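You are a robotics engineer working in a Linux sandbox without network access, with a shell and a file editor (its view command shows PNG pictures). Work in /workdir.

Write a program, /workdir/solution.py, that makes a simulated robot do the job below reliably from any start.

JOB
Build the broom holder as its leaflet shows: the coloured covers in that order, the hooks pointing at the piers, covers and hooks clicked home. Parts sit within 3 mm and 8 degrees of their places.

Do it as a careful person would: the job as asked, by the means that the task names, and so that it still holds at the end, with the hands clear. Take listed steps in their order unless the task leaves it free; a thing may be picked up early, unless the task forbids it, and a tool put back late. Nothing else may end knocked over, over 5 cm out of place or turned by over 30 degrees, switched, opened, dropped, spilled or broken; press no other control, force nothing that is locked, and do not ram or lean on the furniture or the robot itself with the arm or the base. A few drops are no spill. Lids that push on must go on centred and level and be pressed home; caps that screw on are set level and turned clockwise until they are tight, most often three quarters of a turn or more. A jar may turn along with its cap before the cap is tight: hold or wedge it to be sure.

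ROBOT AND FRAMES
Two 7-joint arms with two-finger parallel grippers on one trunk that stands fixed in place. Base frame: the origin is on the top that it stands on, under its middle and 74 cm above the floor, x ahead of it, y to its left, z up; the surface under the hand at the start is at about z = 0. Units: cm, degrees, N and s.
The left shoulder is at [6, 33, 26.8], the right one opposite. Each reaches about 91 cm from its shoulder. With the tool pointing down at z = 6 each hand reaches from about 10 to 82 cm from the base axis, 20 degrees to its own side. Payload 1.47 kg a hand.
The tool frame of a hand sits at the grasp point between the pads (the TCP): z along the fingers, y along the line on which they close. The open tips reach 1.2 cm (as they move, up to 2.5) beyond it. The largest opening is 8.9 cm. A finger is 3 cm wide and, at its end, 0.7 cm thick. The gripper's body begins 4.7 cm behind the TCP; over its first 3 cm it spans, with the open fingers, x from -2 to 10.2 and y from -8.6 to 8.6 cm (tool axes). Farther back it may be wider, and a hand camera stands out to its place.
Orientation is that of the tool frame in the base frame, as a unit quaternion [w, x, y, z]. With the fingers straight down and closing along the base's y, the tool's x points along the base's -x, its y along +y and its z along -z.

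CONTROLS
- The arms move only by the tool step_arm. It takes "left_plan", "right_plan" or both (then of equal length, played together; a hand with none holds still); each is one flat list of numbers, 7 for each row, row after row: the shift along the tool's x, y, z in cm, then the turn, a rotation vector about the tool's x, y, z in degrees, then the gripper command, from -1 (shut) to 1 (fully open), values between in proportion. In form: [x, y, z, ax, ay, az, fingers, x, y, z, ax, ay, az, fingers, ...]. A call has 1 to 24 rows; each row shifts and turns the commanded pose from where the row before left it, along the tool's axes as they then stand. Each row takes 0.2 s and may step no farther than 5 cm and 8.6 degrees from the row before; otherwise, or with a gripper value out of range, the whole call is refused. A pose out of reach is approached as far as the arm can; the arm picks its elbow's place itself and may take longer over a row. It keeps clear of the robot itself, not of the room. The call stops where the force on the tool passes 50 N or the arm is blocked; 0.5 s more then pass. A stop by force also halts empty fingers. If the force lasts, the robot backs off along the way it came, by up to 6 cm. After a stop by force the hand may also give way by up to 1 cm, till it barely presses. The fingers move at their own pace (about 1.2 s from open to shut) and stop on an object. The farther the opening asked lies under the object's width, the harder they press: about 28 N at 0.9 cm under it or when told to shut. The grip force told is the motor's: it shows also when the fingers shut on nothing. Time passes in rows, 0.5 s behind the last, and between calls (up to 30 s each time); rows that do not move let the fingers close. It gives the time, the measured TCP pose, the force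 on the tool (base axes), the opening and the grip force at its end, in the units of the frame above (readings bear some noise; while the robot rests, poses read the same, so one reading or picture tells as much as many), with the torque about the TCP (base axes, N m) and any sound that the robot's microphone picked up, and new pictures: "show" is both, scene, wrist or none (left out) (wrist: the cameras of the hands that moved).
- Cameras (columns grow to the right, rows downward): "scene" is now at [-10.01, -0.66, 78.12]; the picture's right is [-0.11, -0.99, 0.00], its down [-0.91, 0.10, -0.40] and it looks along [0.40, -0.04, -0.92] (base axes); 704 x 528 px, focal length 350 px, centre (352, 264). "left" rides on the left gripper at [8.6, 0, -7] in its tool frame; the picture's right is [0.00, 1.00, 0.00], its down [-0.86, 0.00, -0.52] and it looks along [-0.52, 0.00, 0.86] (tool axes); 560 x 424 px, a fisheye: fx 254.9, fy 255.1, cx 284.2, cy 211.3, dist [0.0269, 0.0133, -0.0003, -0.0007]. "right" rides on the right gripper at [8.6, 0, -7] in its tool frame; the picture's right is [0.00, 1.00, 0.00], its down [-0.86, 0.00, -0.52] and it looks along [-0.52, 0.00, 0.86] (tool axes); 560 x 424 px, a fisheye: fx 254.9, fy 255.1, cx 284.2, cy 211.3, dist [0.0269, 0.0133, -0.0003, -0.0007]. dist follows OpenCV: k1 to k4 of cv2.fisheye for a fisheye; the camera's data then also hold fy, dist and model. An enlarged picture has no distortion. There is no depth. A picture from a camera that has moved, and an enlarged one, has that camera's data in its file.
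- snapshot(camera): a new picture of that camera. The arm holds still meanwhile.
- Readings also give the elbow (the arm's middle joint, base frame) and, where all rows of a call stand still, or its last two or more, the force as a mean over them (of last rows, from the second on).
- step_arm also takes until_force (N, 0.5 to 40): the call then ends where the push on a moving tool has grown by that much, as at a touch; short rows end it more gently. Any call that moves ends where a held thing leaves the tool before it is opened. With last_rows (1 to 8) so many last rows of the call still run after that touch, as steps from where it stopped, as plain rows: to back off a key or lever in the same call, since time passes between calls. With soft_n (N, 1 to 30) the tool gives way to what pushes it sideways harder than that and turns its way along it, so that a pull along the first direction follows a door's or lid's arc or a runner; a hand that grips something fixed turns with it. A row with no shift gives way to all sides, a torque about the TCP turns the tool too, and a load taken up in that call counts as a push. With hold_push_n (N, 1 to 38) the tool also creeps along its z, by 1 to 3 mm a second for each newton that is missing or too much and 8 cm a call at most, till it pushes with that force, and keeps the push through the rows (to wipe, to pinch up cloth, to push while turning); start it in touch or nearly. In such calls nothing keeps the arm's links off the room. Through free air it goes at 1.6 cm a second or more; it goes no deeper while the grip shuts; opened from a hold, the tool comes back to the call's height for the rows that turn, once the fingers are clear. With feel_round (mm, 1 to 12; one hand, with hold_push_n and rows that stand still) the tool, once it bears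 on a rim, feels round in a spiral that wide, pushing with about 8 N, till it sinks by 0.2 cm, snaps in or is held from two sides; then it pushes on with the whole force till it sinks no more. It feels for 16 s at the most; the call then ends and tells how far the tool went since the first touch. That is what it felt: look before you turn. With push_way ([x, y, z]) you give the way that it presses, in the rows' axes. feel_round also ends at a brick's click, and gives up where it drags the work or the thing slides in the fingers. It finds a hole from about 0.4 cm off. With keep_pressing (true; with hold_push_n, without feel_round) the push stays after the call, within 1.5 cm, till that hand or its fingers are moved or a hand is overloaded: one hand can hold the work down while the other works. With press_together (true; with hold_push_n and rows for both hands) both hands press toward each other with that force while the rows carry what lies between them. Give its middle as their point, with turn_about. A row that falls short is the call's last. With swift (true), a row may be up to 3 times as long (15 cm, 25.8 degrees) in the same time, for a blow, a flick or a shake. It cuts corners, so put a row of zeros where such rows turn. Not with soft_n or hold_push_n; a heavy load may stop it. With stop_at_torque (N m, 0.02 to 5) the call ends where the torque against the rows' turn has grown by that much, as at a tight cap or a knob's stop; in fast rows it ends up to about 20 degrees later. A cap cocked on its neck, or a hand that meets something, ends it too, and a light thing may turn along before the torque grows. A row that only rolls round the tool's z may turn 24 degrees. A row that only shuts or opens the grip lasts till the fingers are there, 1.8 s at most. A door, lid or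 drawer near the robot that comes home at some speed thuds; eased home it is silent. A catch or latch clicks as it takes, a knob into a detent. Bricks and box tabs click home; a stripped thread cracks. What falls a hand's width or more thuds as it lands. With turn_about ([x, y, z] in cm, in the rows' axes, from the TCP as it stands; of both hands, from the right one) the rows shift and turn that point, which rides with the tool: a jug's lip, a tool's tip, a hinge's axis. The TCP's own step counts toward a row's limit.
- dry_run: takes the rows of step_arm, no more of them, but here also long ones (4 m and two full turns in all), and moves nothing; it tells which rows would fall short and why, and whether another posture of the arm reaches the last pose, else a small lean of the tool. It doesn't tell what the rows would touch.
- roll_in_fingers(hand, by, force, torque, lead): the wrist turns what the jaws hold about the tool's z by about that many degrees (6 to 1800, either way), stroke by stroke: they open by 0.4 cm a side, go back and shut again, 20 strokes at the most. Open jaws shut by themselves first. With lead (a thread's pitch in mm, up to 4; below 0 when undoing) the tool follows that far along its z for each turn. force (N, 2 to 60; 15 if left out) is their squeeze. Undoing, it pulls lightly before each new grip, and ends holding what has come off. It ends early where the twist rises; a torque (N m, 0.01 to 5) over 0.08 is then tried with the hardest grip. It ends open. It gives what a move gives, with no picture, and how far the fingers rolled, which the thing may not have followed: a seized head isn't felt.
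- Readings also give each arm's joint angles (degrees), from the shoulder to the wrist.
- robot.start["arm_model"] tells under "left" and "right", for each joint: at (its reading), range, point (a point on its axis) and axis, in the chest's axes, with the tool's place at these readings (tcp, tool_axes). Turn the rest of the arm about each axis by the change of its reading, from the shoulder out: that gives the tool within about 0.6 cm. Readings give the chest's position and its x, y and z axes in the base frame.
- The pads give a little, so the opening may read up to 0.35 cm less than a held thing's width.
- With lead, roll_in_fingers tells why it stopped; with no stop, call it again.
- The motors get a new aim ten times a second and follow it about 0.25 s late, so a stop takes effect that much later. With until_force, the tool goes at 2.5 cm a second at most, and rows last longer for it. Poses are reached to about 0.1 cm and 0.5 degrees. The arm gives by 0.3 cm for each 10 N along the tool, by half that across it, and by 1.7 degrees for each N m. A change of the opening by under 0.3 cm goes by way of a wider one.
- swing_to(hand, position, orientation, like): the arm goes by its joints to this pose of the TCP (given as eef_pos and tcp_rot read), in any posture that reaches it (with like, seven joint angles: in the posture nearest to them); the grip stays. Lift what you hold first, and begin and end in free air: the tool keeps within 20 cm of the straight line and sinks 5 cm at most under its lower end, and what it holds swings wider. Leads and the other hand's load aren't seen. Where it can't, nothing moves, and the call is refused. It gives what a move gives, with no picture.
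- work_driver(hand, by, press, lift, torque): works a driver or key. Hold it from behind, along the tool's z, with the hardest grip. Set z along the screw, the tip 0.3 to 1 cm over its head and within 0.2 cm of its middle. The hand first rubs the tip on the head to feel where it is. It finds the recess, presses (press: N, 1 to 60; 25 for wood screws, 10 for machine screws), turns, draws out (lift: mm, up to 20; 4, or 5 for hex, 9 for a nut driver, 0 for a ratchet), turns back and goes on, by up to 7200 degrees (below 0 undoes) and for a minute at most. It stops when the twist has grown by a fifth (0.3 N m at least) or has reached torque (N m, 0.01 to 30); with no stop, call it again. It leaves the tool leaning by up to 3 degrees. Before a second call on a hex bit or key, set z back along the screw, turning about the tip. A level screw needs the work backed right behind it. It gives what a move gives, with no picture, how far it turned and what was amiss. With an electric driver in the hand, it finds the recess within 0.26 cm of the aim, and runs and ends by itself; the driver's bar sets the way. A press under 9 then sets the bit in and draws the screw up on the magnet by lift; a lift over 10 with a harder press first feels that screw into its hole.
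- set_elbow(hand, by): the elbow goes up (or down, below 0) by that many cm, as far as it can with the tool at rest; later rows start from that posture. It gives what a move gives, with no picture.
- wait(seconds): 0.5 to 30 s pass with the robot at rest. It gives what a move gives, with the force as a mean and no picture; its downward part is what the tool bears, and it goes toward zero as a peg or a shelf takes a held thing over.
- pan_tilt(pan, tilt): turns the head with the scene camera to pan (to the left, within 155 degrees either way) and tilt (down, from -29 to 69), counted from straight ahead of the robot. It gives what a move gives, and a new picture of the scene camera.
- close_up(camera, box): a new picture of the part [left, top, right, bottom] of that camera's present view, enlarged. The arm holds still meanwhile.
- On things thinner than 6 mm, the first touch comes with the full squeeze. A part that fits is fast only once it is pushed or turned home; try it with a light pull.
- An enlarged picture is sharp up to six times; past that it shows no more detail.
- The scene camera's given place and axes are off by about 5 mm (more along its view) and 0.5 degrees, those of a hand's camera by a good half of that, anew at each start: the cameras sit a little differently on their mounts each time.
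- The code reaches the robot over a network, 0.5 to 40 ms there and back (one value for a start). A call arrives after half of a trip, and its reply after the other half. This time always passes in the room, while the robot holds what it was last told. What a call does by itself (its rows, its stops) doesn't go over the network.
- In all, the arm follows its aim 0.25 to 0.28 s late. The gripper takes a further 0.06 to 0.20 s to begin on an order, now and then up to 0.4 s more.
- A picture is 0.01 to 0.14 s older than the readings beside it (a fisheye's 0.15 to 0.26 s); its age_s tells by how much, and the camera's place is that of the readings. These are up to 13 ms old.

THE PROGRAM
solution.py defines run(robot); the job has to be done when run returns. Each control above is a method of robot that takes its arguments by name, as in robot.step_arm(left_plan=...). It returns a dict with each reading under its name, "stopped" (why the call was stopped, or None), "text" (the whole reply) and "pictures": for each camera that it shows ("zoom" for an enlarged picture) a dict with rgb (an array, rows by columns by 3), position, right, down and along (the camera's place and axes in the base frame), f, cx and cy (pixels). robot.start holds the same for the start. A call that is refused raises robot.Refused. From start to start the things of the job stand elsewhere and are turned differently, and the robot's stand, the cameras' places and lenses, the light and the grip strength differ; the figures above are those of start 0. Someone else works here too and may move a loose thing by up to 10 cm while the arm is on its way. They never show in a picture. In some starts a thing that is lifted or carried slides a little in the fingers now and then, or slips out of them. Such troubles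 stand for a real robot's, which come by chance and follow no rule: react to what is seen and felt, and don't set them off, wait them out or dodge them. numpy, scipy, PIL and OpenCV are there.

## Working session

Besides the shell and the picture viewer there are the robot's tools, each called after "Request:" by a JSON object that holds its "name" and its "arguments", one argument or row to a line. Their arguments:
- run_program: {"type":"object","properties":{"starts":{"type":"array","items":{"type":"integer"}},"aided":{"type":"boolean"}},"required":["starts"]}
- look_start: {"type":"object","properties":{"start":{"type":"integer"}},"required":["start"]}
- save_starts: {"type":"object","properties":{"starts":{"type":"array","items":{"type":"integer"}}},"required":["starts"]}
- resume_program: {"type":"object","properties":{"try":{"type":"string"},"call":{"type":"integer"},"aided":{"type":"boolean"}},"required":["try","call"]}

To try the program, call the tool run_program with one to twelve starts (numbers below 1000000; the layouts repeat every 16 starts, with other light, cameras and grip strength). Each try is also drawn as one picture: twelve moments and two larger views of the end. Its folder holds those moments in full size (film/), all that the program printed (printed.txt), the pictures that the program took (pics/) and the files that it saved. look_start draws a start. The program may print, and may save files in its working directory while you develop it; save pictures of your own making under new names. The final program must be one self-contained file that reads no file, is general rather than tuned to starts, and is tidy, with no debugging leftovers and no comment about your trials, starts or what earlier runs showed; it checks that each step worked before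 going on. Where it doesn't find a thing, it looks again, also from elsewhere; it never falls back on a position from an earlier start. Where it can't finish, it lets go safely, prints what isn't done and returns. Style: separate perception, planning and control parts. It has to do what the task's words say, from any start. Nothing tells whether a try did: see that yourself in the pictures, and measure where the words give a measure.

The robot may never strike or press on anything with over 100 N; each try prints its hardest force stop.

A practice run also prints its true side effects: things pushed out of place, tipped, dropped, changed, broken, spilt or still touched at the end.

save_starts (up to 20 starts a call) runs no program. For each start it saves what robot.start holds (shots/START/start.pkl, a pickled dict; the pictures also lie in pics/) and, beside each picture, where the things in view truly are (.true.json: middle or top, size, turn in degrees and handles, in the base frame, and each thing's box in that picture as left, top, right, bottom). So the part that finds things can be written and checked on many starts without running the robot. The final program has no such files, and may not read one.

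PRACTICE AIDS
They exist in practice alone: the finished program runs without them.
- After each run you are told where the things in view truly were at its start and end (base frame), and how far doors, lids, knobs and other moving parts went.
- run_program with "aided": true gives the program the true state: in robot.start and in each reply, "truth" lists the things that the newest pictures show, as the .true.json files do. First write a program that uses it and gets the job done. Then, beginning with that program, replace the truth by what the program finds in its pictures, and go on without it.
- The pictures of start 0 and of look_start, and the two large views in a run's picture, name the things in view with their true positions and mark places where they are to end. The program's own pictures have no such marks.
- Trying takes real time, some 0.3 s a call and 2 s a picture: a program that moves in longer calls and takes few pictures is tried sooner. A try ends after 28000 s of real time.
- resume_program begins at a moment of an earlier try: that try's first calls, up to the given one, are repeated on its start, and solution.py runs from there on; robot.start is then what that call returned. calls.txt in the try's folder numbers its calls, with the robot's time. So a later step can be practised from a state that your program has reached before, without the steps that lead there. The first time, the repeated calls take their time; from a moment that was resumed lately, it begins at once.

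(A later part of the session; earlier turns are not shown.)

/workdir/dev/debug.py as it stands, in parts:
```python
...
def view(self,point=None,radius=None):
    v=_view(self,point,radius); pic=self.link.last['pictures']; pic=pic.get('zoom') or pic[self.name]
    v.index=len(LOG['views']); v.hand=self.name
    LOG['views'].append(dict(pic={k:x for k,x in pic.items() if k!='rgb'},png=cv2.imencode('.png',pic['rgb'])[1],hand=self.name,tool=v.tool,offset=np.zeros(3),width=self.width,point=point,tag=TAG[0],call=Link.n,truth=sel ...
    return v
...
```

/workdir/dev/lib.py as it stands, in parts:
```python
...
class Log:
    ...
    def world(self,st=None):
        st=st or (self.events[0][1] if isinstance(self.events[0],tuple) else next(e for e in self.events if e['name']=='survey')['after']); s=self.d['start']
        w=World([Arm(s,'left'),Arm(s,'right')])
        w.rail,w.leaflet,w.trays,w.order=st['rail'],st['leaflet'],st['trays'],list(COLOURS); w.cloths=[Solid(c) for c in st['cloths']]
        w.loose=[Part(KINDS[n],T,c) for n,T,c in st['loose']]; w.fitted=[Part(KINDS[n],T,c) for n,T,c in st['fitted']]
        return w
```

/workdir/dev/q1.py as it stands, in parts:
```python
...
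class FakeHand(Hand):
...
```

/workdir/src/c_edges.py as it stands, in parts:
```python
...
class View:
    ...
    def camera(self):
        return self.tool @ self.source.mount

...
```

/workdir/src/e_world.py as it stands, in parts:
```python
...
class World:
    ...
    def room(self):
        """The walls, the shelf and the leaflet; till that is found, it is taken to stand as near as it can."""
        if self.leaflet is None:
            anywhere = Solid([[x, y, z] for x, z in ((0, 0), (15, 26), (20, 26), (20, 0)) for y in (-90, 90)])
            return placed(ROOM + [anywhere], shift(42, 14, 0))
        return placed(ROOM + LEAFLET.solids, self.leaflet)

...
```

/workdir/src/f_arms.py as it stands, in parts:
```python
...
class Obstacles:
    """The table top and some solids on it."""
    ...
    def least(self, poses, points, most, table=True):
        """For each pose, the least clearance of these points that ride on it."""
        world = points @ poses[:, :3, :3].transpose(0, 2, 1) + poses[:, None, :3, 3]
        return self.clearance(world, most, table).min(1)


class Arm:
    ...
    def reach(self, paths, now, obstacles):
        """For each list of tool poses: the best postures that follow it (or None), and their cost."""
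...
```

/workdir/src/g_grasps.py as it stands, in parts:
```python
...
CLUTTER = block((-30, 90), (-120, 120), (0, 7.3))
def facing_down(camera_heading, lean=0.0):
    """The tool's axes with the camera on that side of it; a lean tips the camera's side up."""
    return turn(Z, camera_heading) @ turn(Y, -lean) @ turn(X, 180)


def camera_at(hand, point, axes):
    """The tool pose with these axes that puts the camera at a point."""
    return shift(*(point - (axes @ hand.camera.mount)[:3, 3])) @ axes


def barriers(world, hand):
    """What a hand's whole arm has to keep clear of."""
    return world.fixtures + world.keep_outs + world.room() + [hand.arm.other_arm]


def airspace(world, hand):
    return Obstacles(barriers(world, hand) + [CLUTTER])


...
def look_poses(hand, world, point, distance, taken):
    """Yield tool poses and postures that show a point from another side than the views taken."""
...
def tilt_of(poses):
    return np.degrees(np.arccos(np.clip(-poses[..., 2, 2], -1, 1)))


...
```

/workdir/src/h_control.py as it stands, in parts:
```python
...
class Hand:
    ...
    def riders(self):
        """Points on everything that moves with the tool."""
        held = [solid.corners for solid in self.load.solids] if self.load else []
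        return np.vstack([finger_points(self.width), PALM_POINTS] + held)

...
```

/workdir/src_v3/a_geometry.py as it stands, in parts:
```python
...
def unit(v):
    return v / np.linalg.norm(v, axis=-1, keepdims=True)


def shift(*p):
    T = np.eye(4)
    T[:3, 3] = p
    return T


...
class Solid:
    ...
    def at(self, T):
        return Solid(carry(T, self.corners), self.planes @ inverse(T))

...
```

```bash
cd /workdir && sed -n 1,41p src/g_grasps.py; sed -n 84,330p src/g_grasps.py
```

```text
# --------------------------------------------------------------------------
# Planning 2: where to look from, how to grip, and where to put things down
# --------------------------------------------------------------------------

CRUISE = 9.8  # the hands and their loads travel above this height
CLUTTER = block((-30, 90), (-120, 120), (0, 7.3))


def facing_down(camera_heading, lean=0.0):
    """The tool's axes with the camera on that side of it; a lean tips the camera's side up."""
    return turn(Z, camera_heading) @ turn(Y, -lean) @ turn(X, 180)


def camera_at(hand, point, axes):
    """The tool pose with these axes that puts the camera at a point."""
    return shift(*(point - (axes @ hand.camera.mount)[:3, 3])) @ axes


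def barriers(world, hand):
    """What a hand's whole arm has to keep clear of."""
    return world.fixtures + world.keep_outs + world.room() + [hand.arm.other_arm]


def airspace(world, hand):
    return Obstacles(barriers(world, hand) + [CLUTTER])


def in_reach(hand, paths, costs, world, batch=8):
    """Yield (cost, path, postures) for those paths of tool poses that the arm can follow, cheap ones first."""
    order = [k for k in np.argsort(costs) if np.isfinite(costs[k])]
    tall, ready = Obstacles(barriers(world, hand) + [CLUTTER.at(shift(0, 0, -5))]), []
    for first in range(0, len(order), batch):
        chosen = order[first:first + batch]
        for k, postures, strain in zip(chosen, *hand.arm.reach([paths[k] for k in chosen], hand.posture, tall)):
            if postures is not None:
                heapq.heappush(ready, (costs[k] + strain, k, postures))
        while ready and (first + batch >= len(order) or ready[0][0] < costs[order[first + batch]] + 0.7):
            cost, k, postures = heapq.heappop(ready)
            yield cost, paths[k], postures


def grips_along(shape, axes):
    """All grips with the tool in these axes, the firmest first."""
    solids = placed(shape.solids, inverse(axes))
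    corners = carry(inverse(axes), shape.corners)
    (x0, _, z0), (x1, _, z1) = corners.min(0), corners.max(0)
    xs, zs = np.arange(x0 + 0.03, x1, 0.08), np.arange(z0 + 0.03, z1, 0.08)
    low, high = thickness(solids, xs, zs)
    x, z = np.meshgrid(xs, zs, indexing='ij')
    sides = np.arange(-2.7, 2.8, 0.3) + carry(inverse(axes), shape.middle)[0]
    grips = []
    for side, tip in itertools.product(sides, np.arange(z0 + 0.3, min(z0 + 3.0, z1 + 0.9), 0.12)):
        beyond = np.where(np.isnan(low), np.inf, np.maximum(np.abs(x - side) - 1.5, z - tip))
        if (beyond < -0.08).sum() < 4:
            continue
        left, right = low[beyond < 0.15].min(), high[beyond < 0.15].max()
        pinched = (beyond < -0.08) & (low < left + 0.04) & (high > right - 0.04)
        if pinched.sum() < 4 or right - left < 0.6:
            continue
        across, along, width = x[pinched], z[pinched], round(right - left, 1)
        cost = (0.25 / np.hypot(across.std(), along.std()) + 0.06 / (along.std() + 0.02)
                + 0.2 * abs(across.mean() - side) + 0.15 * max(0, tip - z0 - 2.1) + 0.02 * width)
        grips.append(Grip(axes @ shift(side, (left + right) / 2, tip - finger_tip(width)), width, cost))
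    return sorted(grips, key=lambda grip: grip.cost)


@functools.lru_cache(maxsize=None)
def grip_families(kind):
    """Lists of grips, one list for each way in which the tool may stand to the part."""
    angles = range(-90, 90, 15) if len(kind.symmetries) > 1 else range(-180, 180, 15)
    families = []
    for closing, angle in itertools.product(kind.pinches, angles):
        along = X if closing[2] else -Z
        families.append(grips_along(kind.shape, frame(np.cross(closing, along), closing, along, (0, 0, 0)) @ turn(Y, angle)))
    return [family for family in families if family]


def tilt_of(poses):
    return np.degrees(np.arccos(np.clip(-poses[..., 2, 2], -1, 1)))


class Site:
    """A place to fetch a part from or to bring it to: the part's possible poses there, and what is round it."""

    SLACK = 0.8  # the least by which the fingers open wider than the part

    def __init__(self, world, part, poses, costs=0.0, steepest=66.0, fussiness=0.5, leeways=(0.1, 0.3, 1.0)):
        self.world, self.shape, self.poses = world, part.kind.shape, np.reshape(poses, (-1, 4, 4))
        self.costs, self.steepest, self.fussiness = costs + np.zeros(len(poses)), steepest, fussiness
        self.leeways = leeways  # by how much the fingers' margin may be cut, step by step, once the part is held
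        self.obstacles, self.cloths = Obstacles(world.solids(part) + world.keep_outs), Obstacles(world.cloths)
        self.middles = (self.poses @ [*self.shape.middle, 1])[:, :3]

    def leaning(self, grip):
        """For each of the part's poses, what the tool's tilt costs with this grip."""
        tools = self.poses @ grip
        level = np.abs(tools[:, 2, 1]) < 0.7
        return np.where(level & (tilt_of(tools) <= self.steepest), self.costs + self.fussiness * (tilt_of(tools) / 45) ** 2, np.inf)

    def least_lean(self, family):
        return self.leaning(family[0].pose).min(initial=np.inf)

    def crowding(self, grip, width, leeway=0.0):
        """For each of the part's poses, what tilt and lack of room for the fingers cost with this grip."""
        costs, tools = self.leaning(grip), self.poses @ grip
        wide, shut = finger_points(round(width + self.SLACK, 1)), finger_points(width)
        for points in (wide[::9], np.vstack([wide, shut])):
            open_ = np.flatnonzero(np.isfinite(costs))
            if len(open_):
                costs[open_[self.obstacles.least(tools[open_], points, 0.2) < 0.1 - leeway]] = np.inf
        open_ = np.flatnonzero(np.isfinite(costs))
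        if len(open_):
            costs[open_] += 1.2 * (0.6 - self.obstacles.least(shift(0, 0, 0.5) @ tools[open_], wide, 0.6))
            deep = -self.cloths.least(tools[open_], wide, 0.0, table=False)
            costs[open_] += np.where(deep > 1.5 + np.maximum(self.world.in_cloth(self.middles[open_]), 0), np.inf, 0.5 * deep)
        return costs

    def path(self, pose, grip, width):
        """The tool's poses: drawn back from the part, at it, and with the part lifted clear."""
        tool = pose @ grip
        tips = carry(tool, finger_points(width))[:, 2].min()
        lowest = min(tips, carry(pose, self.shape.corners)[:, 2].min())
        back = max((CRUISE - tips) / -tool[2, 2], 4.0)
        return np.array([tool @ shift(0, 0, -back), tool, shift(0, 0, CRUISE - lowest) @ tool])

    def ways(self, hand, grip, width, leeway=0.0):
        """Yield (cost, path, postures) for the ways in which a hand can visit the site with this grip."""
        costs = self.crowding(grip, width, leeway)
        paths = [self.path(pose, grip, width) if np.isfinite(cost) else None for pose, cost in zip(self.poses, costs)]
        wide, tall = finger_points(round(width + self.SLACK, 1)), Obstacles(self.world.room() + [hand.arm.other_arm])
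        for k in np.flatnonzero(np.isfinite(costs)):
            back, at, up = paths[k]
            swept = np.array([nudge(at, share * difference(end, at)) for end in (back, up) for share in (0, 0.08, 0.2, 0.4, 0.7, 1)])
            body = self.obstacles.least(swept, PALM_POINTS, 2.0).min()
            free = tall.least(swept, np.vstack([wide[::4], PALM_POINTS]), 4.0, table=False).min()
            if min(body - 0.5, free - 1.3, self.obstacles.least(swept, wide, 0.2).min() - 0.08) < -leeway:
                costs[k] = np.inf
            costs[k] += 0.3 * (2 - body) + 0.8 * (4 - free) + 0.002 * gap(at, hand.tool)[1]
            costs[k] += 2.0 * self.world.behind_cloth(self.middles[k], (back @ hand.camera.mount)[:3, 3])[0]
        yield from in_reach(hand, paths, costs, self.world)

    def opening(self, tool, width):
        """How wide the fingers may open there."""
        options = [round(width + slack, 1) for slack in (1.8, 1.3, self.SLACK)]
        free = [self.obstacles.least((shift(0, 0, 0.4) @ tool)[None], finger_points(wide), 0.35)[0] for wide in options]
        return options[np.argmax(np.array(free) >= free[-1] - 0.02)]


def best_grip(family, source, target):
    """The grip of a family that suits both sites best, and its cost."""
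    best, least = None, np.inf
    floor = source.least_lean(family) + target.least_lean(family)
    for grip in family:
        if grip.cost + floor > least - 0.03:
            break
        cost = grip.cost + source.crowding(grip.pose, grip.width).min()
        if cost < least:
            cost += target.crowding(grip.pose, grip.width).min()
        if cost < least:
            best, least = grip, cost
    return best, least


def plan_picks(hands, kind, source, target):
    """Yield (hand, grip, path, postures) for picks after which the same hand can visit the target, best first.

    The first of the hands is preferred.
    """
    queue, count = [], itertools.count()
    for family in grip_families(kind):
        bound = family[0].cost + source.least_lean(family) + target.least_lean(family)
        if np.isfinite(bound):
            heapq.heappush(queue, (bound, next(count), 'family', family))
    while queue:
        _, _, stage, item = heapq.heappop(queue)
        if stage == 'family':
            grip, cost = best_grip(item, source, target)
            for rank, hand in enumerate(hands if grip else ()):
                heapq.heappush(queue, (cost + 0.8 * rank, next(count), 'grip', (hand, grip, 0.8 * rank)))
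        elif stage == 'grip':
            hand, grip, extra = item
            picks = list(itertools.islice(source.ways(hand, grip.pose, grip.width), 2))
            for placing, _, _ in itertools.islice(target.ways(hand, grip.pose, grip.width), 1 if picks else 0):
                for picking, path, postures in picks:
                    cost = grip.cost + picking + placing + extra - 1.5
                    heapq.heappush(queue, (cost, next(count), 'pick', (hand, grip, path, postures)))
        else:
            yield item


def free_spots(world, hands, part, most):
    """Points on the table or in a tray with room round them and in easy reach, the best first, with their costs."""
    cells = np.mgrid[12:54:1.5, -63:64:1.5, :1].reshape(3, -1).T
    solids = world.solids(part) + world.cloths
    room, headroom = (Obstacles(solid for solid in solids if solid.corners[:, 2].max() > z).clearance(cells + z * Z, most, False)
                      for z, most in ((0.7, 6.0), (2.8, 16.0)))
    radius = np.array([np.linalg.norm(cells - hand.arm.foot, axis=1) for hand in hands])
    costs = 0.03 * np.abs(radius - 40).min(0) + 0.012 * np.linalg.norm(cells - part.middle * [1, 1, 0], axis=1)
    costs += 0.15 * (6 - room) + 0.05 * (16 - headroom) + np.where(room < 3.3, np.inf, 0)
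    spots = []
    while len(spots) < most and np.isfinite(costs.min()):
        cell = cells[costs.argmin()]
        spots.append((cell + world.floor(cell) * Z, costs.min()))
        costs[np.linalg.norm(cells - cell, axis=1) < 9] = np.inf
    return spots


def resting_site(world, hands, part, rests):
    """The site of the poses in which a part may be put down where there is room."""
    kind, poses, costs = part.kind, [], []
    for (spot, toll), (rest, cost) in itertools.product(free_spots(world, hands, part, 6), rests):
        corners = carry(rest, kind.shape.corners)
        lying = shift(*-carry(rest, kind.shape.middle)[:2], -corners[:, 2].min()) @ rest
        outward = min((spot - hand.arm.foot for hand in hands), key=np.linalg.norm)
        for yaw, symmetry in itertools.product(range(0, 360, 30), kind.symmetries[::max(len(kind.symmetries) // 4, 1)]):
            poses.append(shift(*spot) @ turn(Z, yaw) @ lying @ symmetry)
            costs.append(cost + toll + 0.6 * abs(unit(outward) @ poses[-1][:3, 2]))
    return Site(world, part, poses, np.array(costs) - min(costs, default=0))


def lying_site(world, part):
    return Site(world, part, part.pose @ part.kind.symmetries)


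def seat_site(world, part):
    """The site of all the empty seats that suit a part; those far from the hooks' tray are filled first."""
    seats = [world.rail @ seat for seat in world.seats_for(part.kind, part.colour)]
    poses = np.concatenate([seat @ part.kind.symmetries for seat in seats])
    far = np.linalg.norm(poses[:, :2, 3] - world.trays[1][:2, 3], axis=1) * (part.kind is HOOKS)
    return Site(world, part, poses, 0.03 * (far.max() - far), steepest=50.0, fussiness=1.0, leeways=(0.1, 0.3))


def leads_on(world, hands, part):
    """Whether a part that lay in this pose could be taken to its seat, or at least be stood up."""
    targets = [seat_site(world, part)]
    if abs(part.pose[2, 2]) < 0.9:
        targets.append(resting_site(world, hands, part, part.kind.rests[:1]))
    return any(next(plan_picks(hands, part.kind, lying_site(world, part), target), None) for target in targets)


def ways_out(world, part):
    """Level shifts that take a lying part to where it has more room, the best first."""
    floor = world.floor(part.middle)
    solids = world.solids(part) + world.cloths + placed(world.keep_outs, shift(0, 0, -5))
    around = Obstacles(solid for solid in solids if solid.corners[:, 2].max() > floor + 0.2)
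    outline = np.vstack([skin(solid, 0.5) for solid in part.solids]) * [1, 1, 0] + Z * (floor + 0.2)
    lengths, found = np.arange(0, 8.1, 0.5), []
    for way in ring(1.0, 0):
        free = around.clearance(outline + lengths[:, None, None] * way, 3.0, table=False).min(1)
        gain = np.where((np.minimum.accumulate(free) > free[0] - 0.1) & (lengths > 2), free - free[0] - 0.1 * lengths, 0)
        found.append((gain.max(), lengths[gain.argmax()] * way))
    return [move for gain, move in sorted(found, key=lambda item: -item[0]) if gain > 0.2]


def touching_ways(world, hand, part, move):
    """Yield (cost, path, postures) for setting the shut finger tips on top of a part, and moving them on from there.

    They touch it in its middle, or else at the end that leads.
    """
    points = np.vstack([skin(solid, 0.3) for solid in part.solids])
    middle = carry(part.pose, part.kind.shape.middle * Z)
    ahead = points[(points @ move).argmax()] - middle
    paths, costs = [], []
    for share in (0, 0.7) if np.any(move) else (0,):
        spot = (middle + share * ahead)[:2]
        aside = np.linalg.norm(points[:, :2] - spot, axis=1)
        top = np.append(spot, points[aside < aside.min() + 0.4, 2].max())
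        for side, lean, camera in itertools.product(range(0, 360, 30), (0, 15, 30, 45, 55), (0, 90, 180, 270)):
            axes = turn(Z, side) @ turn(Y, lean) @ facing_down(camera)
            tips = carry(axes, rectangle(1.5, 0.7, finger_tip(0)))
            at = shift(*top - tips[tips[:, 2] < tips[:, 2].min() + 0.01].mean(0)) @ axes
            paths.append([at @ shift(0, 0, (CRUISE + 1 - top[2]) / at[2, 2]), at, shift(*move) @ at])
            costs.append(share + 0.03 * lean + 0.004 * gap(at, hand.tool)[1] if lean or not camera else np.inf)
    paths, around = np.array(paths), Obstacles(world.solids(part) + world.keep_outs)
    body = np.vstack([finger_points(0.0), PALM_POINTS])
    free = np.min([around.least(shift(0, 0, 0.15) @ paths[:, k], body, 0.5) for k in range(3)], 0)
    yield from in_reach(hand, paths, np.where(free > 0, costs - 2 * free, np.inf), world)
```

```bash
cd /workdir && cat src/h_control.py; cat dev/q1.py
```

```text
# --------------------------------------------------------------------------
# Control: the two hands
# --------------------------------------------------------------------------

class Setback(Exception):
    """A step did not work out; the robot is at rest and may try again."""


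class NoWay(Setback):
    """No way was found to where a hand had to go."""


class Slip(Setback):
    """A part left the fingers; its pose tells where it is likely to have landed."""

    def __init__(self, part):
        super().__init__(f'the {part.name} slipped out of the fingers')
        self.part = part


class Link:
    """The connection to the robot: keeps the newest readings and counts the clicks heard."""

    def __init__(self, robot):
        self.robot, self.readings = robot, dict(robot.start)
        self.clicks = 0  # the parts that snapped home, less those that popped out again

    def call(self, control, **arguments):
        reply = getattr(self.robot, control)(**arguments)
        self.readings.update(reply)
        for line in reply['text'].lower().splitlines():
            if line.startswith('heard'):
                self.clicks += line.count('snap') - line.count('pop')
        return reply


class Hand:
    """One arm with its gripper and camera."""

    FULL_WIDTH = 8.9

    def __init__(self, link, name):
        self.link, self.name = link, name
        start = link.robot.start
        self.arm = Arm(start, name)
        self.side = np.sign(self.arm.foot[1])
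        picture = start['pictures'].get(name) or link.call('snapshot', camera=name)['pictures'][name]
        self.camera = HandCamera(picture, self.tool)
        self.aim, self.opening = self.tool, self.FULL_WIDTH
        self.load, self.held_width = None, 0.0  # the part that is held, with its pose in the tool's frame
        self.trail = []  # the poses and postures from which the hand has travelled on
        self.at_rest = True

    def reading(self, what):
        return self.link.readings[f'{self.name}_{what}']

    @property
    def tool(self):
        w, x, y, z = self.reading('tcp_rot')
        return frame(*Rotation.from_quat([x, y, z, w]).as_matrix().T, self.reading('eef_pos'))

    @property
    def posture(self):
        return np.array(self.reading('joint angles'), float)

    @property
    def width(self):
        return round(float(np.clip(self.reading('grip_width'), 0, self.FULL_WIDTH)), 1)

    def riders(self):
        """Points on everything that moves with the tool."""
        held = [solid.corners for solid in self.load.solids] if self.load else []
        return np.vstack([finger_points(self.width), PALM_POINTS] + held)

    def rest(self):
        if not self.at_rest:
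            self.link.call('wait', seconds=0.8)
            self.at_rest = True

    def check_load(self):
        """Raise a slip if the fingers no longer hold their part."""
        if self.load and self.width < self.held_width - 0.15:
            self.rest()
            self.held_width = self.width
            if self.width < 0.4:
                part, self.load, self.aim = self.load, None, self.tool
                fall = max(carry(self.tool, part.middle)[2] - 2.5, 0)
                raise Slip(Part(part.kind, shift(0, 0, -fall) @ self.tool @ part.pose, part.colour))

    def move(self, control, **arguments):
        """Make a call that moves the hand; tells why it was stopped, if so."""
        stopped = self.link.call(control, **arguments)['stopped']
        self.at_rest = False
        self.check_load()
        return stopped

    def plan(self, steps):
        """The argument that gives these steps (shift and turn in tool axes) as rows."""
        command = 2 * self.opening / self.FULL_WIDTH - 1
        return {f'{self.name}_plan': [float(value) for step in steps for value in (*step, command)]}

    def set_opening(self, width):
        width = float(np.clip(width, 0, self.FULL_WIDTH))
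        if width != self.opening:
            self.opening = width
            self.move('step_arm', **self.plan([np.zeros(6)]))

    def glide(self, goal, pace=2.0, **options):
        """Move straight to a pose at this pace (cm a row); tells why it stopped short, if so."""
        start, (distance, angle) = self.aim, gap(goal, self.aim)
        count = int(np.ceil(max(distance / pace, angle / 6, 1)))
        move, steps = difference(goal, start), []
        for k in range(count):
            axes = nudge(start, move * k / count)[:3, :3]
            steps.append(np.concatenate([move[:3] @ axes, move[3:] @ axes]) / count)
        for first in range(0, count, 24):
            stopped = self.move('step_arm', **self.plan(steps[first:first + 24]), **options)
            if stopped:
                share = (self.tool[:3, 3] - start[:3, 3]) @ move[:3] / max(distance, 1e-3) ** 2
                self.aim = nudge(start, move * share)
                return stopped
        self.aim = goal
        return None

    def can_glide(self, goals):
        """Whether the robot itself finds straight moves through these poses in reach."""
        steps = [(difference(b, a).reshape(2, 3) @ a[:3, :3]).ravel() for a, b in zip([self.aim, *goals], goals)]
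        return 'fall short' not in self.link.call('dry_run', **self.plan(steps))['text']

    def swing(self, goal, posture=None):
        """Go by the joints, which is the most exact way; tells whether the hand got there."""
        x, y, z, w = Rotation.from_matrix(goal[:3, :3]).as_quat()
        like = self.posture if posture is None else posture
        try:
            stopped = self.move('swing_to', hand=self.name, position=goal[:3, 3].tolist(),
                                orientation=[float(w), float(x), float(y), float(z)], like=like.tolist())
        except self.link.robot.Refused:
            return False
        arrived = not stopped and gap(self.tool, goal)[0] < 1.0
        self.aim = goal if arrived else self.tool
        return arrived

    def follow(self, legs, goal):
        """Swing through some postures, the last of them to the goal, or else back to the start.

        A leg that is refused is halved, since a hand with a load is only allowed short ones.
        """
        passed = []
        while legs:
            tool, posture = self.tool, self.posture
            arrived = self.swing(self.arm.forward(legs[0][None])[2][0] if legs[1:] else goal, legs[0])
            moved = np.abs(self.posture - posture).max() > 1
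            passed += [(tool, posture)] * int(moved)
            if arrived:
                legs = legs[1:]
            elif not moved and np.abs(legs[0] - posture).max() > 15:
                legs = [(posture + legs[0]) / 2] + legs
            else:
                while passed and self.swing(*passed.pop()):
                    pass
                return False
        self.trail += passed
        return True

    def travel(self, goal, posture, obstacles):
        """Go to a pose in a posture, round the obstacles; tells whether the hand got there."""
        start = self.posture
        for route in itertools.islice(self.arm.routes(start, posture, obstacles, self.riders()), 4):
            if self.follow([leg for a, b in zip([start] + route, route) for leg in self.arm.legs(a, b)], goal):
                return True
            if np.abs(self.posture - start).max() > 8:
                return False
        return False

    def retreat(self, obstacles):
        """Draw the arm in; if it is hemmed in, it first goes back the way it came.  Tells whether it moved."""
        start, hub = self.posture, self.arm.hub(0, 0)
        for _ in range(6):
            if self.travel(self.arm.forward(hub[None])[2][0], hub, obstacles) or not self.trail:
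                break
            self.swing(*self.trail.pop())
        return np.abs(self.posture - start).max() > 8

    def view(self, point=None, radius=None):
        """A whole picture, in which the load is only a screen, or an enlarged one of this radius round a point."""
        self.rest()
        screens = finger_solids(self.width) + PALM[:1]
        if point is None:
            picture = self.link.call('snapshot', camera=self.name)['pictures'][self.name]
            screens += self.load.solids if self.load else []
        else:
            local = carry(inverse(self.tool @ self.camera.mount), point)
            half = np.clip(self.camera.lens.f[0] * np.arctan(radius / np.linalg.norm(local)), 47, 170)
            middle = np.clip(self.camera.lens.project(local), half, self.camera.size - half)
            box = np.concatenate([middle - half, middle + half]).tolist()
            picture = self.link.call('close_up', camera=self.name, box=box)['pictures']['zoom']
        self.check_load()
        return View(picture, self.tool, self.camera, placed(screens, self.tool))


exec(open('/workdir/dev/lib.py').read())
class FakeHand(Hand):
    def __init__(self,start,name):
        self.name=name; self.arm=Arm(start,name); self.side=np.sign(self.arm.foot[1]); self.load=None
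        self.q=np.array([-self.side*20.,-15,0,125,0,70,0]); self.w=8.9
    posture=property(lambda s:s.q); tool=property(lambda s:s.arm.forward(s.q[None])[2][0]); width=property(lambda s:s.w)
if __name__=='__main__':
  for run,n in (('014_start225',53),('014_start226',63)):
    L=Log(run); e=L.events[n]; w=L.world(e['before']); h=FakeHand(L.d['start'],'left')
    print(h.arm.limits.T)
    v=L.tagged(L.events[n-1]['tag'])[0]; print(v.tool, e['load'])
    h.load=Part(ROLLERS,e['load'][0][1]); h.w=3.3
    for c,p,q in in_reach(h,[[v.tool]],[0.0],w): print(c,q); h.q=q[0]
    site=seat_site(w,h.load)
    for width in (3.1,3.2,3.3,3.4):
        print(width,np.isfinite(site.crowding(inverse(h.load.pose),width)).sum(),[ (round(c,2),q[2].round()) for c,p,q in itertools.islice(site.ways(h,inverse(h.load.pose),width),2)])
```

```bash
cd /workdir && cat > dev/k6.py <<'E'
import sys; __name__='x'
exec(open('/workdir/dev/q1.py').read())
L=Log('028_start235'); e=next(e for e in L.events if e['tag']=='inspect1'); w=L.world(e['before'])
h=FakeHand(L.d['start'],'right'); h.camera=L.view(7).source
print(L.view(7).hand, e['args'] if 'args' in e else e.keys())
p=np.array([15,-32,2.])
for pose,q in itertools.islice(look_poses(h,w,p,20.,[]),10): print(pose[:3,3].round(1),(pose@h.camera.mount)[:3,3].round(1),round(tilt_of(pose)),q.round())
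E
timeout 300 python3 dev/k6.py; grep -n "inspect" -B1 -A8 dev/debug.py | head -60
```

```text
right dict_keys(['name', 'tag', 'before', 'call', 'load', 'hands', 'fits', 'after'])
91-    n=len(ev['before']['loose']); return show(self.world.loose[n:])+str([round(float(p.pose[2,2]),2) for p in self.world.loose[n:]])+f' best {max([f[4] for f in F],default=0):.2f}'
92:traced(Scout,'survey',True,stock); traced(Scout,'inspect',False,found)
93-for n in ('approach','bring','push'): traced(Job,n)
94-for n in ('drag','pick','insert','put_down','get_rid','set_down_here','press','fetch','look_for','check_all'): traced(Job,n,True)
95-traced(Job,'confirm',False,moved); traced(Scout,'sight_rail',False,moved); traced(Job,'sight_load',False,loaded); traced(Job,'sits_home',False,lastfit)
96-_init=Job.__init__
97-def init(self,robot): _init(self,robot); Job.last=self
98-Job.__init__=init
99-_run=run
100-def run(robot):
```

```bash
cd /workdir && cat >> dev/k6.py <<'E'
hand=h; world=w; point=p; distance=20.
axes = np.array([facing_down(hh, lean) for lean in (-15, 0, 15, 30, 45, 60) for hh in range(0, 360, 15)])
sight = (axes @ hand.camera.mount)[:, :3, :3] @ unit(np.array([0, -0.12, 1]))
poses = np.array([camera_at(hand, point - distance * ray, T) for ray, T in zip(sight, axes)])
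fr=airspace(world, hand).least(poses, hand.riders(), 3.0)
print(fr.reshape(6,-1).round(0))
old=Obstacles(world.fixtures+world.room()+[hand.arm.other_arm,CLUTTER]).least(poses, hand.riders(), 3.0)
print(old.reshape(6,-1).round(0))
for name,obs in (('new',barriers(world,hand)),('old',world.fixtures+world.room()+[hand.arm.other_arm])):
    b,c=hand.arm.reach(poses[:,None],hand.posture,Obstacles(obs+[CLUTTER.at(shift(0,0,-5))]))
    print(name,np.isfinite(c).reshape(6,-1).astype(int))
E
timeout 300 python3 dev/k6.py; grep -n "inspect" runs/024_start235/trace.txt | head -3;  grep -n "REFUSED" runs/024_start235/trace.txt | head -20
```

```text
right dict_keys(['name', 'tag', 'before', 'call', 'load', 'hands', 'fits', 'after'])
[[-0. -0. -0. -1. -1. -2. -4. -5. -7. -7. -7. -6. -7. -6. -7. -6. -7. -6. -5. -4. -3. -1. -1. -0.]
 [-5. -5. -5. -4. -6. -5. -6. -7. -5. -5. -4. -5. -7. -7. -6. -4. -5. -5. -7. -6. -5. -6. -5. -5.]
 [-6. -7. -6. -7. -7. -6. -5. -3. -2. -2. -3. -4. -5. -5. -5. -4. -3. -2. -4. -5. -6. -7. -6. -7.]
 [-6. -7. -6. -7. -6. -4. -3. -1. -0.  0.  1.  1.  1.  1.  1.  0.  0. -0. -1. -3. -5. -6. -7. -7.]
 [-6. -6. -5. -6. -4. -3. -1.  1.  1.  1.  1.  1.  1.  1.  1.  1.  1.  1.  1. -1. -3. -5. -6. -6.]
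 [-3. -3. -5. -4. -3. -1. -1. -1. -1. -1. -1. -1. -1. -1. -1. -1. -1. -1. -1. -1. -1. -3. -4. -4.]]
[[ 3.  3.  3.  3.  2.  1. -1. -3. -5. -5. -4. -4. -5. -5. -4. -5. -5. -5. -3. -1.  1.  2.  3.  3.]
 [-2. -2. -1. -1. -2. -3. -4. -4. -2. -1. -1. -3. -5. -4. -3. -1. -2. -3. -5. -5. -3. -2. -1. -2.]
 [-5. -5. -4. -4. -5. -5. -2.  0.  1.  1. -0. -1. -1. -1. -1. -0.  1.  1. -0. -3. -5. -5. -5. -4.]
 [-5. -4. -5. -5. -3. -1.  0.  2.  3.  3.  3.  3.  3.  3.  3.  3.  3.  3.  2. -0. -2. -4. -5. -4.]
 [-5. -4. -4. -4. -2.  0.  1.  1.  1.  1.  1.  1.  1.  1.  1.  1.  1.  1.  1.  1. -1. -3. -5. -3.]
 [-3. -3. -4. -3. -1. -1. -1. -1. -1. -1. -1. -1. -1. -1. -1. -1. -1. -1. -1. -1. -1. -1. -3. -3.]]
new [[1 1 1 1 0 0 0 0 0 0 0 0 0 0 0 0 0 0 0 0 0 0 1 1]
 [0 0 0 0 0 0 0 0 0 0 0 0 0 0 0 0 0 0 0 0 0 0 0 0]
 [0 0 0 0 0 0 0 0 0 1 1 1 1 1 1 1 0 0 0 0 0 0 0 0]
 [0 0 0 0 0 1 1 1 1 1 1 1 1 1 1 1 1 1 1 1 0 0 0 0]
 [0 0 1 1 1 1 1 1 1 1 1 1 1 1 1 1 1 1 1 0 0 1 1 1]
 [1 1 1 1 1 1 1 1 1 1 1 1 1 1 1 1 1 1 0 0 0 0 1 1]]
old [[1 1 1 1 1 1 1 0 0 0 0 0 0 0 0 0 0 0 0 1 1 1 1 1]
 [0 0 0 0 0 0 0 0 0 0 0 0 0 0 0 0 0 0 0 0 0 0 0 0]
 [0 0 0 0 0 0 0 1 1 1 1 1 1 1 1 1 1 1 1 0 0 0 0 0]
 [0 0 0 0 1 1 1 1 1 1 1 1 1 1 1 1 1 1 1 1 1 0 0 0]
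 [0 1 1 1 1 1 1 1 1 1 1 1 1 1 1 1 1 1 1 0 0 1 1 1]
 [1 1 1 1 1 1 1 1 1 1 1 1 1 1 1 1 1 1 0 0 0 0 1 1]]
28:[ 194 c130 v24]  inspect#1 [ 15.   -32.     1.96] black -> hook@[ 15.  -32.2   0.7][0.25] best 0.82
29:[ 213 c142 v28]  inspect#2 [ 20.25 -40.75   2.3 ] black -> hook@[ 20.2 -40.6   2.6][1.0] best 0.70
30:[ 230 c154 v32]  inspect#3 [ 21.5  -20.75   2.18] black -> hook@[ 21.5 -20.7   2.2][1.0] best 0.79
2:[ 145 c82 v23]  REFUSED swing_to right [ 16.9 -34.2  13.6] it found no way there; nothing moved
3:[ 146 c83 v23]  REFUSED swing_to right [ 16.9 -34.2  13.6] it found no way there; nothing moved
4:[ 147 c84 v23]  REFUSED swing_to right [ 16.9 -34.2  13.6] it found no way there; nothing moved
5:[ 150 c87 v23]  REFUSED swing_to right [ 16.9 -34.2  13.6] it found no way there; nothing moved
6:[ 151 c88 v23]  REFUSED swing_to right [ 16.9 -34.2  13.6] it found no way there; nothing moved
7:[ 151 c89 v23]  REFUSED swing_to right [ 16.9 -34.2  13.6] it found no way there; nothing moved
8:[ 155 c93 v23]  REFUSED swing_to right [ 16.9 -34.2  13.6] it found no way there; nothing moved
9:[ 156 c94 v23]  REFUSED swing_to right [ 16.9 -34.2  13.6] it found no way there; nothing moved
10:[ 156 c95 v23]  REFUSED swing_to right [ 16.9 -34.2  13.6] it found no way there; nothing moved
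11:[ 160 c99 v23]  REFUSED swing_to right [ 16.9 -34.2  13.6] it found no way there; nothing moved
12:[ 161 c100 v23]  REFUSED swing_to right [ 16.9 -34.2  13.6] it found no way there; nothing moved
13:[ 161 c101 v23]  REFUSED swing_to right [ 16.9 -34.2  13.6] it found no way there; nothing moved
15:[ 166 c105 v23]  REFUSED swing_to right [ 16.9 -34.2  13.6] it found no way there; nothing moved
16:[ 167 c106 v23]  REFUSED swing_to right [ 16.9 -34.2  13.6] it found no way there; nothing moved
17:[ 168 c107 v23]  REFUSED swing_to right [ 16.9 -34.2  13.6] it found no way there; nothing moved
18:[ 170 c110 v23]  REFUSED swing_to right [ 16.9 -34.2  13.6] it found no way there; nothing moved
19:[ 171 c111 v23]  REFUSED swing_to right [ 16.9 -34.2  13.6] it found no way there; nothing moved
20:[ 172 c112 v23]  REFUSED swing_to right [ 16.9 -34.2  13.6] it found no way there; nothing moved
21:[ 177 c116 v23]  REFUSED swing_to right [ 16.9 -34.2  13.6] it found no way there; nothing moved
22:[ 178 c117 v23]  REFUSED swing_to right [ 16.9 -34.2  13.6] it found no way there; nothing moved
```

```bash
cd /workdir && grep -v "touch step_arm\|REFUSED\|confirm#\|pick#" runs/028_start239/trace.txt | cut -c1-190 | sed -n '/fetch#137/,$p' | grep -v "sight_rail#\|press#" | head -150
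```

```text
[ 882 c455 v109] fetch#137 cover
[ 884 c455 v109]  approach#138 yellow cover@[ 49.3 -26.6   0.9]  -> 
[ 886 c455 v109]  approach#139 yellow cover@[ 49.3 -26.6   0.9]  -> 
[ 886 c455 v109]  approach#140 yellow cover@[ 49.3 -26.6   0.9]  -> 
[ 886 c455 v109]  drag#141 yellow cover@[ 49.3 -26.6   0.9] [-2.83 -2.83  0.  ]
[ 904 c464 v110]   drag#141 SETBACK the yellow cover lay too tight to be gripped [0.95]
[ 904 c464 v110]  fetch#137 SETBACK the yellow cover lay too tight to be gripped [0.95]
[ 904 c464 v110] look_for#143 yellow cover@[ 46.5 -29.5   0.9]
[ 923 c476 v114]  inspect#144 [ 46.45 -29.49   0.95] yellow -> yellow cover@[ 46.8 -29.3   0.9][1.0] best 0.85
[ 923 c476 v114] fetch#145 cover
[ 926 c479 v114]  approach#146 yellow cover@[ 46.8 -29.3   0.9]  -> right grip(w3.8 c0.61) at[ 47.7  -29.31   3.  ] tilt1
[ 939 c484 v115] insert#149 right
[ 942 c486 v115]  bring#150 right  -> T[40.88  1.58  6.  ]
[ 945 c488 v116]  sight_load#151 right -> d[ 0.   -0.02 -0.02 -0.12  0.13 -0.14] share 0.88/0.88 n1 w3.8 tilt0 TRUE [0.02 0.01 0.07] [4.8, 3.8, 1.1]
[ 951 c491 v117]      heard: snap
[ 954 c492 v117]  push#153 right T[40.73  2.57  8.58] True -> 0.00
[ 959 c496 v118]  sits_home#154  yellow cover@[-1.5  1.4  6.6] -> True d[ 0.04 -0.04 -0.03 -0.48 -0.02  0.22] share 0.90
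[ 959 c496 v118] fetch#155 hook
[ 975 c499 v118]  approach#156 hook@[ 17.6 -26.5   2.3]  -> right grip(w1.1 c0.51) at[ 18.63 -26.41   4.64] tilt31
[ 986 c505 v119] insert#159 right
[ 991 c508 v119]  bring#160 right  -> T[35.8  15.91  2.1 ]
[ 994 c510 v120]  sight_load#161 right -> d[ 0.5   0.01 -0.37  0.38 -8.53  0.07] share 0.85/0.85 n43 w1.2 tilt30 TRUE [ 0.   -0.    0.28] [1.6, 2.3, 4.5]
[ 996 c512 v120]  bring#162 right  -> T[35.8  15.91  2.1 ]
[1000 c514 v121]  sight_load#163 right -> d[  0.76   0.03  -0.25   0.42 -12.3    0.09] share 0.67/0.80 n43 w1.2 tilt21 TRUE [-0.27  0.01  0.6 ] [1.6, 2.3, 4.5]
[1003 c516 v121]  bring#164 right  -> T[35.8  15.91  2.1 ]
[1005 c518 v122]  sight_load#165 right -> d[-0.14 -0.01  0.15 -0.04  2.    0.04] share 0.72/0.72 n1 w1.2 tilt9 TRUE [-0.07  0.02  0.51] [1.6, 2.3, 4.5]
[1019 c523 v123]  push#167 right T[35.67 15.87  7.52] True -> 0.48
[1026 c526 v124]  sight_load#168 right  -> d[-0.02  0.    0.01  0.02  0.25  0.02] share 0.72/0.72 n1 w1.2 tilt11 TRUE [-0.07 -0.01  0.42] [1.6, 2.3, 4.5]
[1042 c531 v125]  push#170 right T[35.68 15.92  7.51] True -> 0.49
[1050 c534 v126]  sight_load#171 right  -> d[-0.    0.    0.    0.01  0.05  0.03] share 0.72/0.72 n1 w1.2 tilt11 TRUE [-0.04  0.01  0.48] [1.6, 2.3, 4.5]
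[1065 c539 v127]  push#173 right T[35.83 15.86  7.51] True -> 0.44
[1071 c543 v128]  sits_home#174  hook@[-16.   -2.7   4.4] -> True d[-0.01  0.02  0.06 -0.03 -0.13  0.72] share 0.68
[1090 c552 v129]  push#177 right T[35.79 15.89  8.93] True 4.00 8.00 12.00 -> 0.95
[1109 c561 v130]  push#180 right T[40.78  1.55  9.44] True 4.00 8.00 12.00 -> 0.11
[1129 c570 v131]  push#183 right T[40.45  9.56  9.43] True 4.00 8.00 12.00 -> 0.11
[1150 c579 v132]  push#186 right T[41.09 -6.46  9.44] True 4.00 8.00 12.00 -> 0.09
[1169 c588 v133]  push#189 right T[ 41.42 -14.45   9.44] True 4.00 8.00 12.00 -> 0.11
[1190 c597 v134]  push#192 right T[35.79 15.89  8.93] True 4.00 8.00 12.00 -> 0.93
[1212 c606 v135]  push#195 right T[40.82  1.58  9.44] True 4.00 8.00 12.00 -> 0.09
[1234 c615 v136]  push#198 right T[40.47  9.58  9.43] True 4.00 8.00 12.00 -> 0.12
[1256 c624 v137]  push#201 right T[41.14 -6.43  9.44] True 4.00 8.00 12.00 -> 0.09
[1279 c633 v138]  push#204 right T[ 41.47 -14.44   9.44] True 4.00 8.00 12.00 -> 0.12
[1281 c634 v138] fetch#205 hook
[1294 c637 v138]  approach#206 hook@[ 25.6 -32.2   2.6]  -> right grip(w1.1 c0.51) at[ 26.31 -32.97   4.97] tilt30
[1310 c642 v139] insert#209 right
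[1318 c646 v139]  bring#210 right  -> T[36.07  7.84  2.1 ]
[1322 c648 v140]  sight_load#211 right -> d[-0.04 -0.01  0.01  0.09  0.79  0.02] share 0.87/0.87 n1 w1.2 tilt30 TRUE [0.03 0.02 0.05] [1.6, 2.3, 4.5]
[1332 c651 v141]      heard: snap
[1335 c652 v141]  push#213 right T[35.61  7.89  6.59] True -> 0.00
[1342 c656 v142]  sits_home#214  hook@[-8.  -2.7  4.4] -> True d[-0.01 -0.02 -0.03  0.31 -0.29  0.11] share 0.75
[1362 c665 v143]  push#217 right T[36.11  7.93  8.93] True 4.00 8.00 12.00 -> 0.13
[1381 c674 v144]  push#220 right T[36.15  7.94  8.93] True 4.00 8.00 12.00 -> 0.10
[1383 c675 v144] fetch#221 hook
[1388 c678 v144]  approach#222 hook@[ 33.3 -39.9   2.7]  -> right grip(w1.1 c0.47) at[ 33.34 -39.9    5.19] tilt0
[1402 c683 v145] insert#225 right
[1406 c685 v145]  bring#226 right  -> T[36.48 -0.05  2.1 ]
[1409 c687 v146]  sight_load#227 right -> d[ 0.07 -0.   -0.03  0.18 -1.3   0.07] share 0.89/0.89 n1 w1.2 tilt0 TRUE [ 3.99  1.65 -5.4 ] [4.8, 3.8, 1.1]
[1421 c690 v147]      heard: snap
[1425 c691 v147]  push#229 right T[36.87 -0.08  6.9 ] True -> 0.00
[1432 c695 v148]  sits_home#230  hook@[ 0.  -2.7  4.4] -> True d[ 0.    0.01  0.04 -0.01 -0.42  0.26] share 0.83
[1453 c704 v149]  push#233 right T[36.46 -0.1   8.94] True 4.00 8.00 12.00 -> 0.10
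[1474 c713 v150]  push#236 right T[36.44 -0.1   8.94] True 4.00 8.00 12.00 -> 0.11
[1477 c714 v150] fetch#237 hook
[1477 c714 v150]  approach#238 hook@[ 29.8 -18.6   0.7]  -> 
[1479 c714 v150]  approach#239 hook@[ 29.8 -18.6   0.7]  -> 
[1488 c717 v150]  approach#240 hook@[ 29.8 -18.6   0.7]  -> right grip(w1.6 c0.93) at[ 29.09 -19.02   2.74] tilt4
[1503 c722 v151]  put_down#243 right 
[1509 c724 v151]   bring#244 right  -> T[ 44.66 -36.74   1.29]
[1513 c726 v152]   sight_load#245 right -> d[ 0.   -0.   -0.01  0.69 -0.03 -0.17] share 0.70/0.73 n43 w1.6 tilt4 TRUE [ 0.04 -0.07 -0.03] [1.6, 2.3, 4.5]
[1523 c730 v152] look_for#246 hook@[ 45.  -34.5   1.1]
[1548 c742 v156]  inspect#247 [ 45.   -34.5    1.14] black -> hook@[ 45.  -34.5   1.2][-0.08] best 0.76
[1549 c742 v156] fetch#248 hook
[1558 c746 v156]  approach#249 hook@[ 45.  -34.5   1.2]  -> right grip(w0.8 c1.55) at[ 44.73 -32.89   3.74] tilt49
[1574 c752 v157] insert#252 right
[1581 c755 v157]  bring#253 right  -> T[ 37.11 -16.09   2.1 ]
[1586 c757 v158]  sight_load#254 right -> d[ 0.01 -0.33 -0.19 -7.84 -0.31 -0.01] share 0.66/0.86 n43 w0.8 tilt45 TRUE [-0.04  0.08  0.2 ] [1.6, 2.3, 4.5]
[1586 c757 v158]  bring#255 SETBACK there is no way to bring the hook to its place []
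[1586 c757 v158]  insert#252 SETBACK there is no way to bring the hook to its place [0.29, 0.3, 0.29]
[1586 c757 v158] insert#256 right
[1586 c757 v158]  bring#257 SETBACK there is no way to bring the hook to its place []
[1586 c757 v158]  insert#256 SETBACK there is no way to bring the hook to its place []
[1586 c757 v158] get_rid#258 right
[1586 c757 v158]  put_down#259 right 
[1597 c760 v158]   bring#260 right  -> T[ 44.66 -36.74   1.29]
[1601 c762 v159]   sight_load#261 right -> d[ 0.01  0.14 -0.32  2.45  0.02  0.01] share 0.58/0.95 n43 w0.8 tilt41 TRUE [0.03 0.06 0.16] [1.6, 2.3, 4.5]
[1611 c766 v159] look_for#262 hook@[ 45.  -34.5   1.1]
[1637 c779 v163]  inspect#263 [ 45.   -34.5    1.14] black -> hook@[ 45.  -34.4   1.1][-0.05] best 0.76
[1637 c779 v163] fetch#264 hook
[1649 c782 v163]  approach#265 hook@[ 45.  -34.4   1.1]  -> right grip(w0.8 c1.55) at[ 44.67 -32.82   3.75] tilt48
[1665 c788 v164] insert#268 right
[1671 c791 v164]  bring#269 right  -> T[ 37.11 -16.09   2.1 ]
[1674 c793 v165]  sight_load#270 right -> d[ 0.01 -0.01 -0.11 -0.23  0.04  0.03] share 0.77/0.77 n1 w0.8 tilt45 TRUE [-0.03 -0.03  0.2 ] [1.6, 2.3, 4.5]
[1686 c796 v166]      heard: snap
[1689 c797 v166]  push#272 right T[ 37.29 -18.77   5.96] True -> 0.00
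[1697 c801 v167]  sits_home#273  hook@[16.  -2.7  4.4] -> True d[-0.05  0.02  0.06  0.02  0.09 -0.21] share 0.79
[1721 c811 v168]  push#276 right T[ 37.17 -16.13   8.93] True 4.00 8.00 12.00 -> 0.11
[1744 c820 v169]  push#279 right T[ 37.17 -16.12   8.93] True 4.00 8.00 12.00 -> 0.14
[1746 c821 v169] fetch#280 hook
[1746 c821 v169]  fetch#280 SETBACK no hook is found that can be gripped []
[1746 c821 v169] survey#281 
[1861 c873 v185]  inspect#282 [ 38.5  -33.25   1.89] black -> hook@[ 39.4 -33.3   1.1][-0.07] best 0.78
[1861 c873 v185] survey#281 -> rail [39.49 -0.   -0.  ] -87.7 ['red', 'yellow', 'green', 'blue'] {'axle': 0, 'roller': 0, 'cover': 0, 'hook': 1}
[1861 c873 v185] fetch#283 hook
[1862 c873 v185]  approach#284 hook@[ 39.4 -33.3   1.1]  -> 
[1873 c876 v185]  approach#285 hook@[ 39.4 -33.3   1.1]  -> right grip(w1.9 c1.49) at[ 41.35 -33.08   3.5 ] tilt34
[1889 c881 v186]  put_down#288 right 
[1905 c884 v186]   bring#289 right  -> T[ 44.78 -34.5    0.42]
[1909 c886 v187]   sight_load#290 right -> d[ 0.    0.02 -0.08  0.35 -0.12  0.11] share 0.91/0.91 n1 w1.9 tilt60 TRUE [-3.49 20.14 -5.38] [4.8, 3.8, 1.1]
[1918 c890 v187] look_for#291 hook@[ 45.  -34.5   2.7]
[1941 c903 v191]  inspect#292 [ 45.   -34.5    2.69] black -> hook@[ 45.2 -34.6   2.6][1.0] best 0.78
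[1941 c903 v191] fetch#293 hook
[1947 c906 v191]  approach#294 hook@[ 45.2 -34.6   2.6]  -> right grip(w1.1 c0.47) at[ 45.2  -34.56   5.16] tilt0
[1960 c911 v192] insert#297 right
[1963 c913 v192]  bring#298 right  -> T[36.81 -8.12  2.1 ]
[1966 c915 v193]  sight_load#299 right -> d[-0.05 -0.   -0.02 -0.04  0.85  0.01] share 0.76/0.76 n1 w1.2 tilt0 TRUE [ 3.98  1.83 -5.45] [4.8, 3.8, 1.1]
[1981 c920 v194]  push#301 right T[37.28 -8.11  6.89] True -> 1.04
[1990 c923 v195]  sight_load#302 right -0.06 -> d[-0.    0.    0.   -0.06  0.08  0.1 ] share 0.81/0.82 n43 w1.2 tilt1 TRUE [ 3.88  1.67 -5.47] [4.8, 3.8, 1.1]
[1999 c926 v196]      heard: snap
[2002 c927 v196]  push#304 right T[37.26 -8.08  6.89] True -> 0.00
[2009 c931 v197]  sits_home#305  hook@[ 8.  -2.7  4.4] -> True d[0.   0.01 0.02 0.28 0.08 0.06] share 0.75
[2028 c940 v198]  push#308 right T[36.88 -8.1   8.93] True 4.00 8.00 12.00 -> 0.12
[2048 c949 v199]  push#311 right T[36.88 -8.12  8.93] True 4.00 8.00 12.00 -> 0.09
[2050 c950 v199] check_all#312 
[2069 c962 v203]  sits_home#313     blue cover@[14.5  1.4  6.6] -> True d[-0.04  0.01  0.   -0.1   0.04 -0.21] share 0.87
[2069 c962 v203]  sits_home#314     green cover@[6.5 1.4 6.6] -> True d[-0.01 -0.02 -0.03 -0.3  -0.63  0.04] share 0.88
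[2069 c962 v203]  sits_home#315     red cover@[-9.5  1.4  6.6] -> True d[-0.01 -0.01 -0.04  0.17 -0.47  0.2 ] share 0.88
[2069 c962 v203]  sits_home#316     yellow cover@[-1.5  1.4  6.6] -> True d[-0.01 -0.02 -0.02 -0.2  -0.56  0.15] share 0.90
[2069 c962 v203]  sits_home#317     hook@[-16.   -2.7   4.4] -> False d[-0.02  0.01 -0.12 -0.25 -0.18 -0.03] share 0.38
[2071 c963 v204]  check_all#312 SETBACK the hook is not seen in its seat [0.8, 0.81, 0.81]
[2071 c963 v204] look_for#319 hook@[36.2 15.9  4.3]
[2094 c975 v208]  inspect#320 [36.17 15.9   4.35] black -> hook@[36.8 15.9  5. ][0.92] best 0.77
[2094 c975 v208] fetch#321 hook
[2098 c978 v208]  approach#322 hook@[36.8 15.9  5. ]  -> right grip(w1.1 c0.62) at[36.72 15.94  7.24] tilt22
[2108 c983 v209] insert#325 right
[2110 c985 v209]  bring#326 right  -> T[35.87 15.9   2.1 ]
[2112 c987 v210]  sight_load#327 right -> d[-0.07  0.    0.   -0.1   1.5   0.06] share 0.82/0.82 n1 w1.2 tilt0 TRUE [0.01 0.05 0.02] [1.6, 2.3, 4.5]
[2120 c990 v211]      heard: snap
[2123 c991 v211]  push#329 right T[35.18 15.88  6.33] True -> 0.00
[2128 c995 v212]  sits_home#330  hook@[-16.   -2.7   4.4] -> True d[-0.03 -0.03 -0.01  0.47  0.52  0.07] share 0.76
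[2128 c995 v212] check_all#331 
[2146 c1007 v216]  sits_home#332     blue cover@[14.5  1.4  6.6] -> True d[-0.01  0.01 -0.   -0.12 -0.16 -0.09] share 0.91
[2146 c1007 v216]  sits_home#333     green cover@[6.5 1.4 6.6] -> True d[-0.01  0.01 -0.01 -0.37 -0.34 -0.25] share 0.91
[2146 c1007 v216]  sits_home#334     red cover@[-9.5  1.4  6.6] -> True d[ 0.   -0.   -0.02 -0.02 -0.81  0.21] share 0.92
[2146 c1007 v216]  sits_home#335     yellow cover@[-1.5  1.4  6.6] -> True d[-0.    0.   -0.01 -0.28 -0.44  0.04] share 0.90
[2146 c1007 v216]  sits_home#336     hook@[-8.  -2.7  4.4] -> True d[ 0.01  0.    0.05  0.22 -0.19  0.05] share 0.85
[2146 c1007 v216]  sits_home#337     hook@[ 0.  -2.7  4.4] -> True d[ 0.01 -0.02 -0.02 -0.23  0.28 -0.61] share 0.84
[2147 c1007 v216]  sits_home#338     hook@[16.  -2.7  4.4] -> True d[-0.    0.03 -0.01  0.13  0.49 -0.23] share 0.86
[2147 c1007 v216]  sits_home#339     hook@[ 8.  -2.7  4.4] -> True d[ 0.01  0.01 -0.02 -0.02  0.27 -0.19] share 0.79
[2147 c1007 v216]  sits_home#340     hook@[-16.   -2.7   4.4] -> True d[ 0.01  0.    0.02 -0.07 -0.05  0.35] share 0.86
[2150 c1009 v216] END clicks 9 fitted 17 t 1534.4
```

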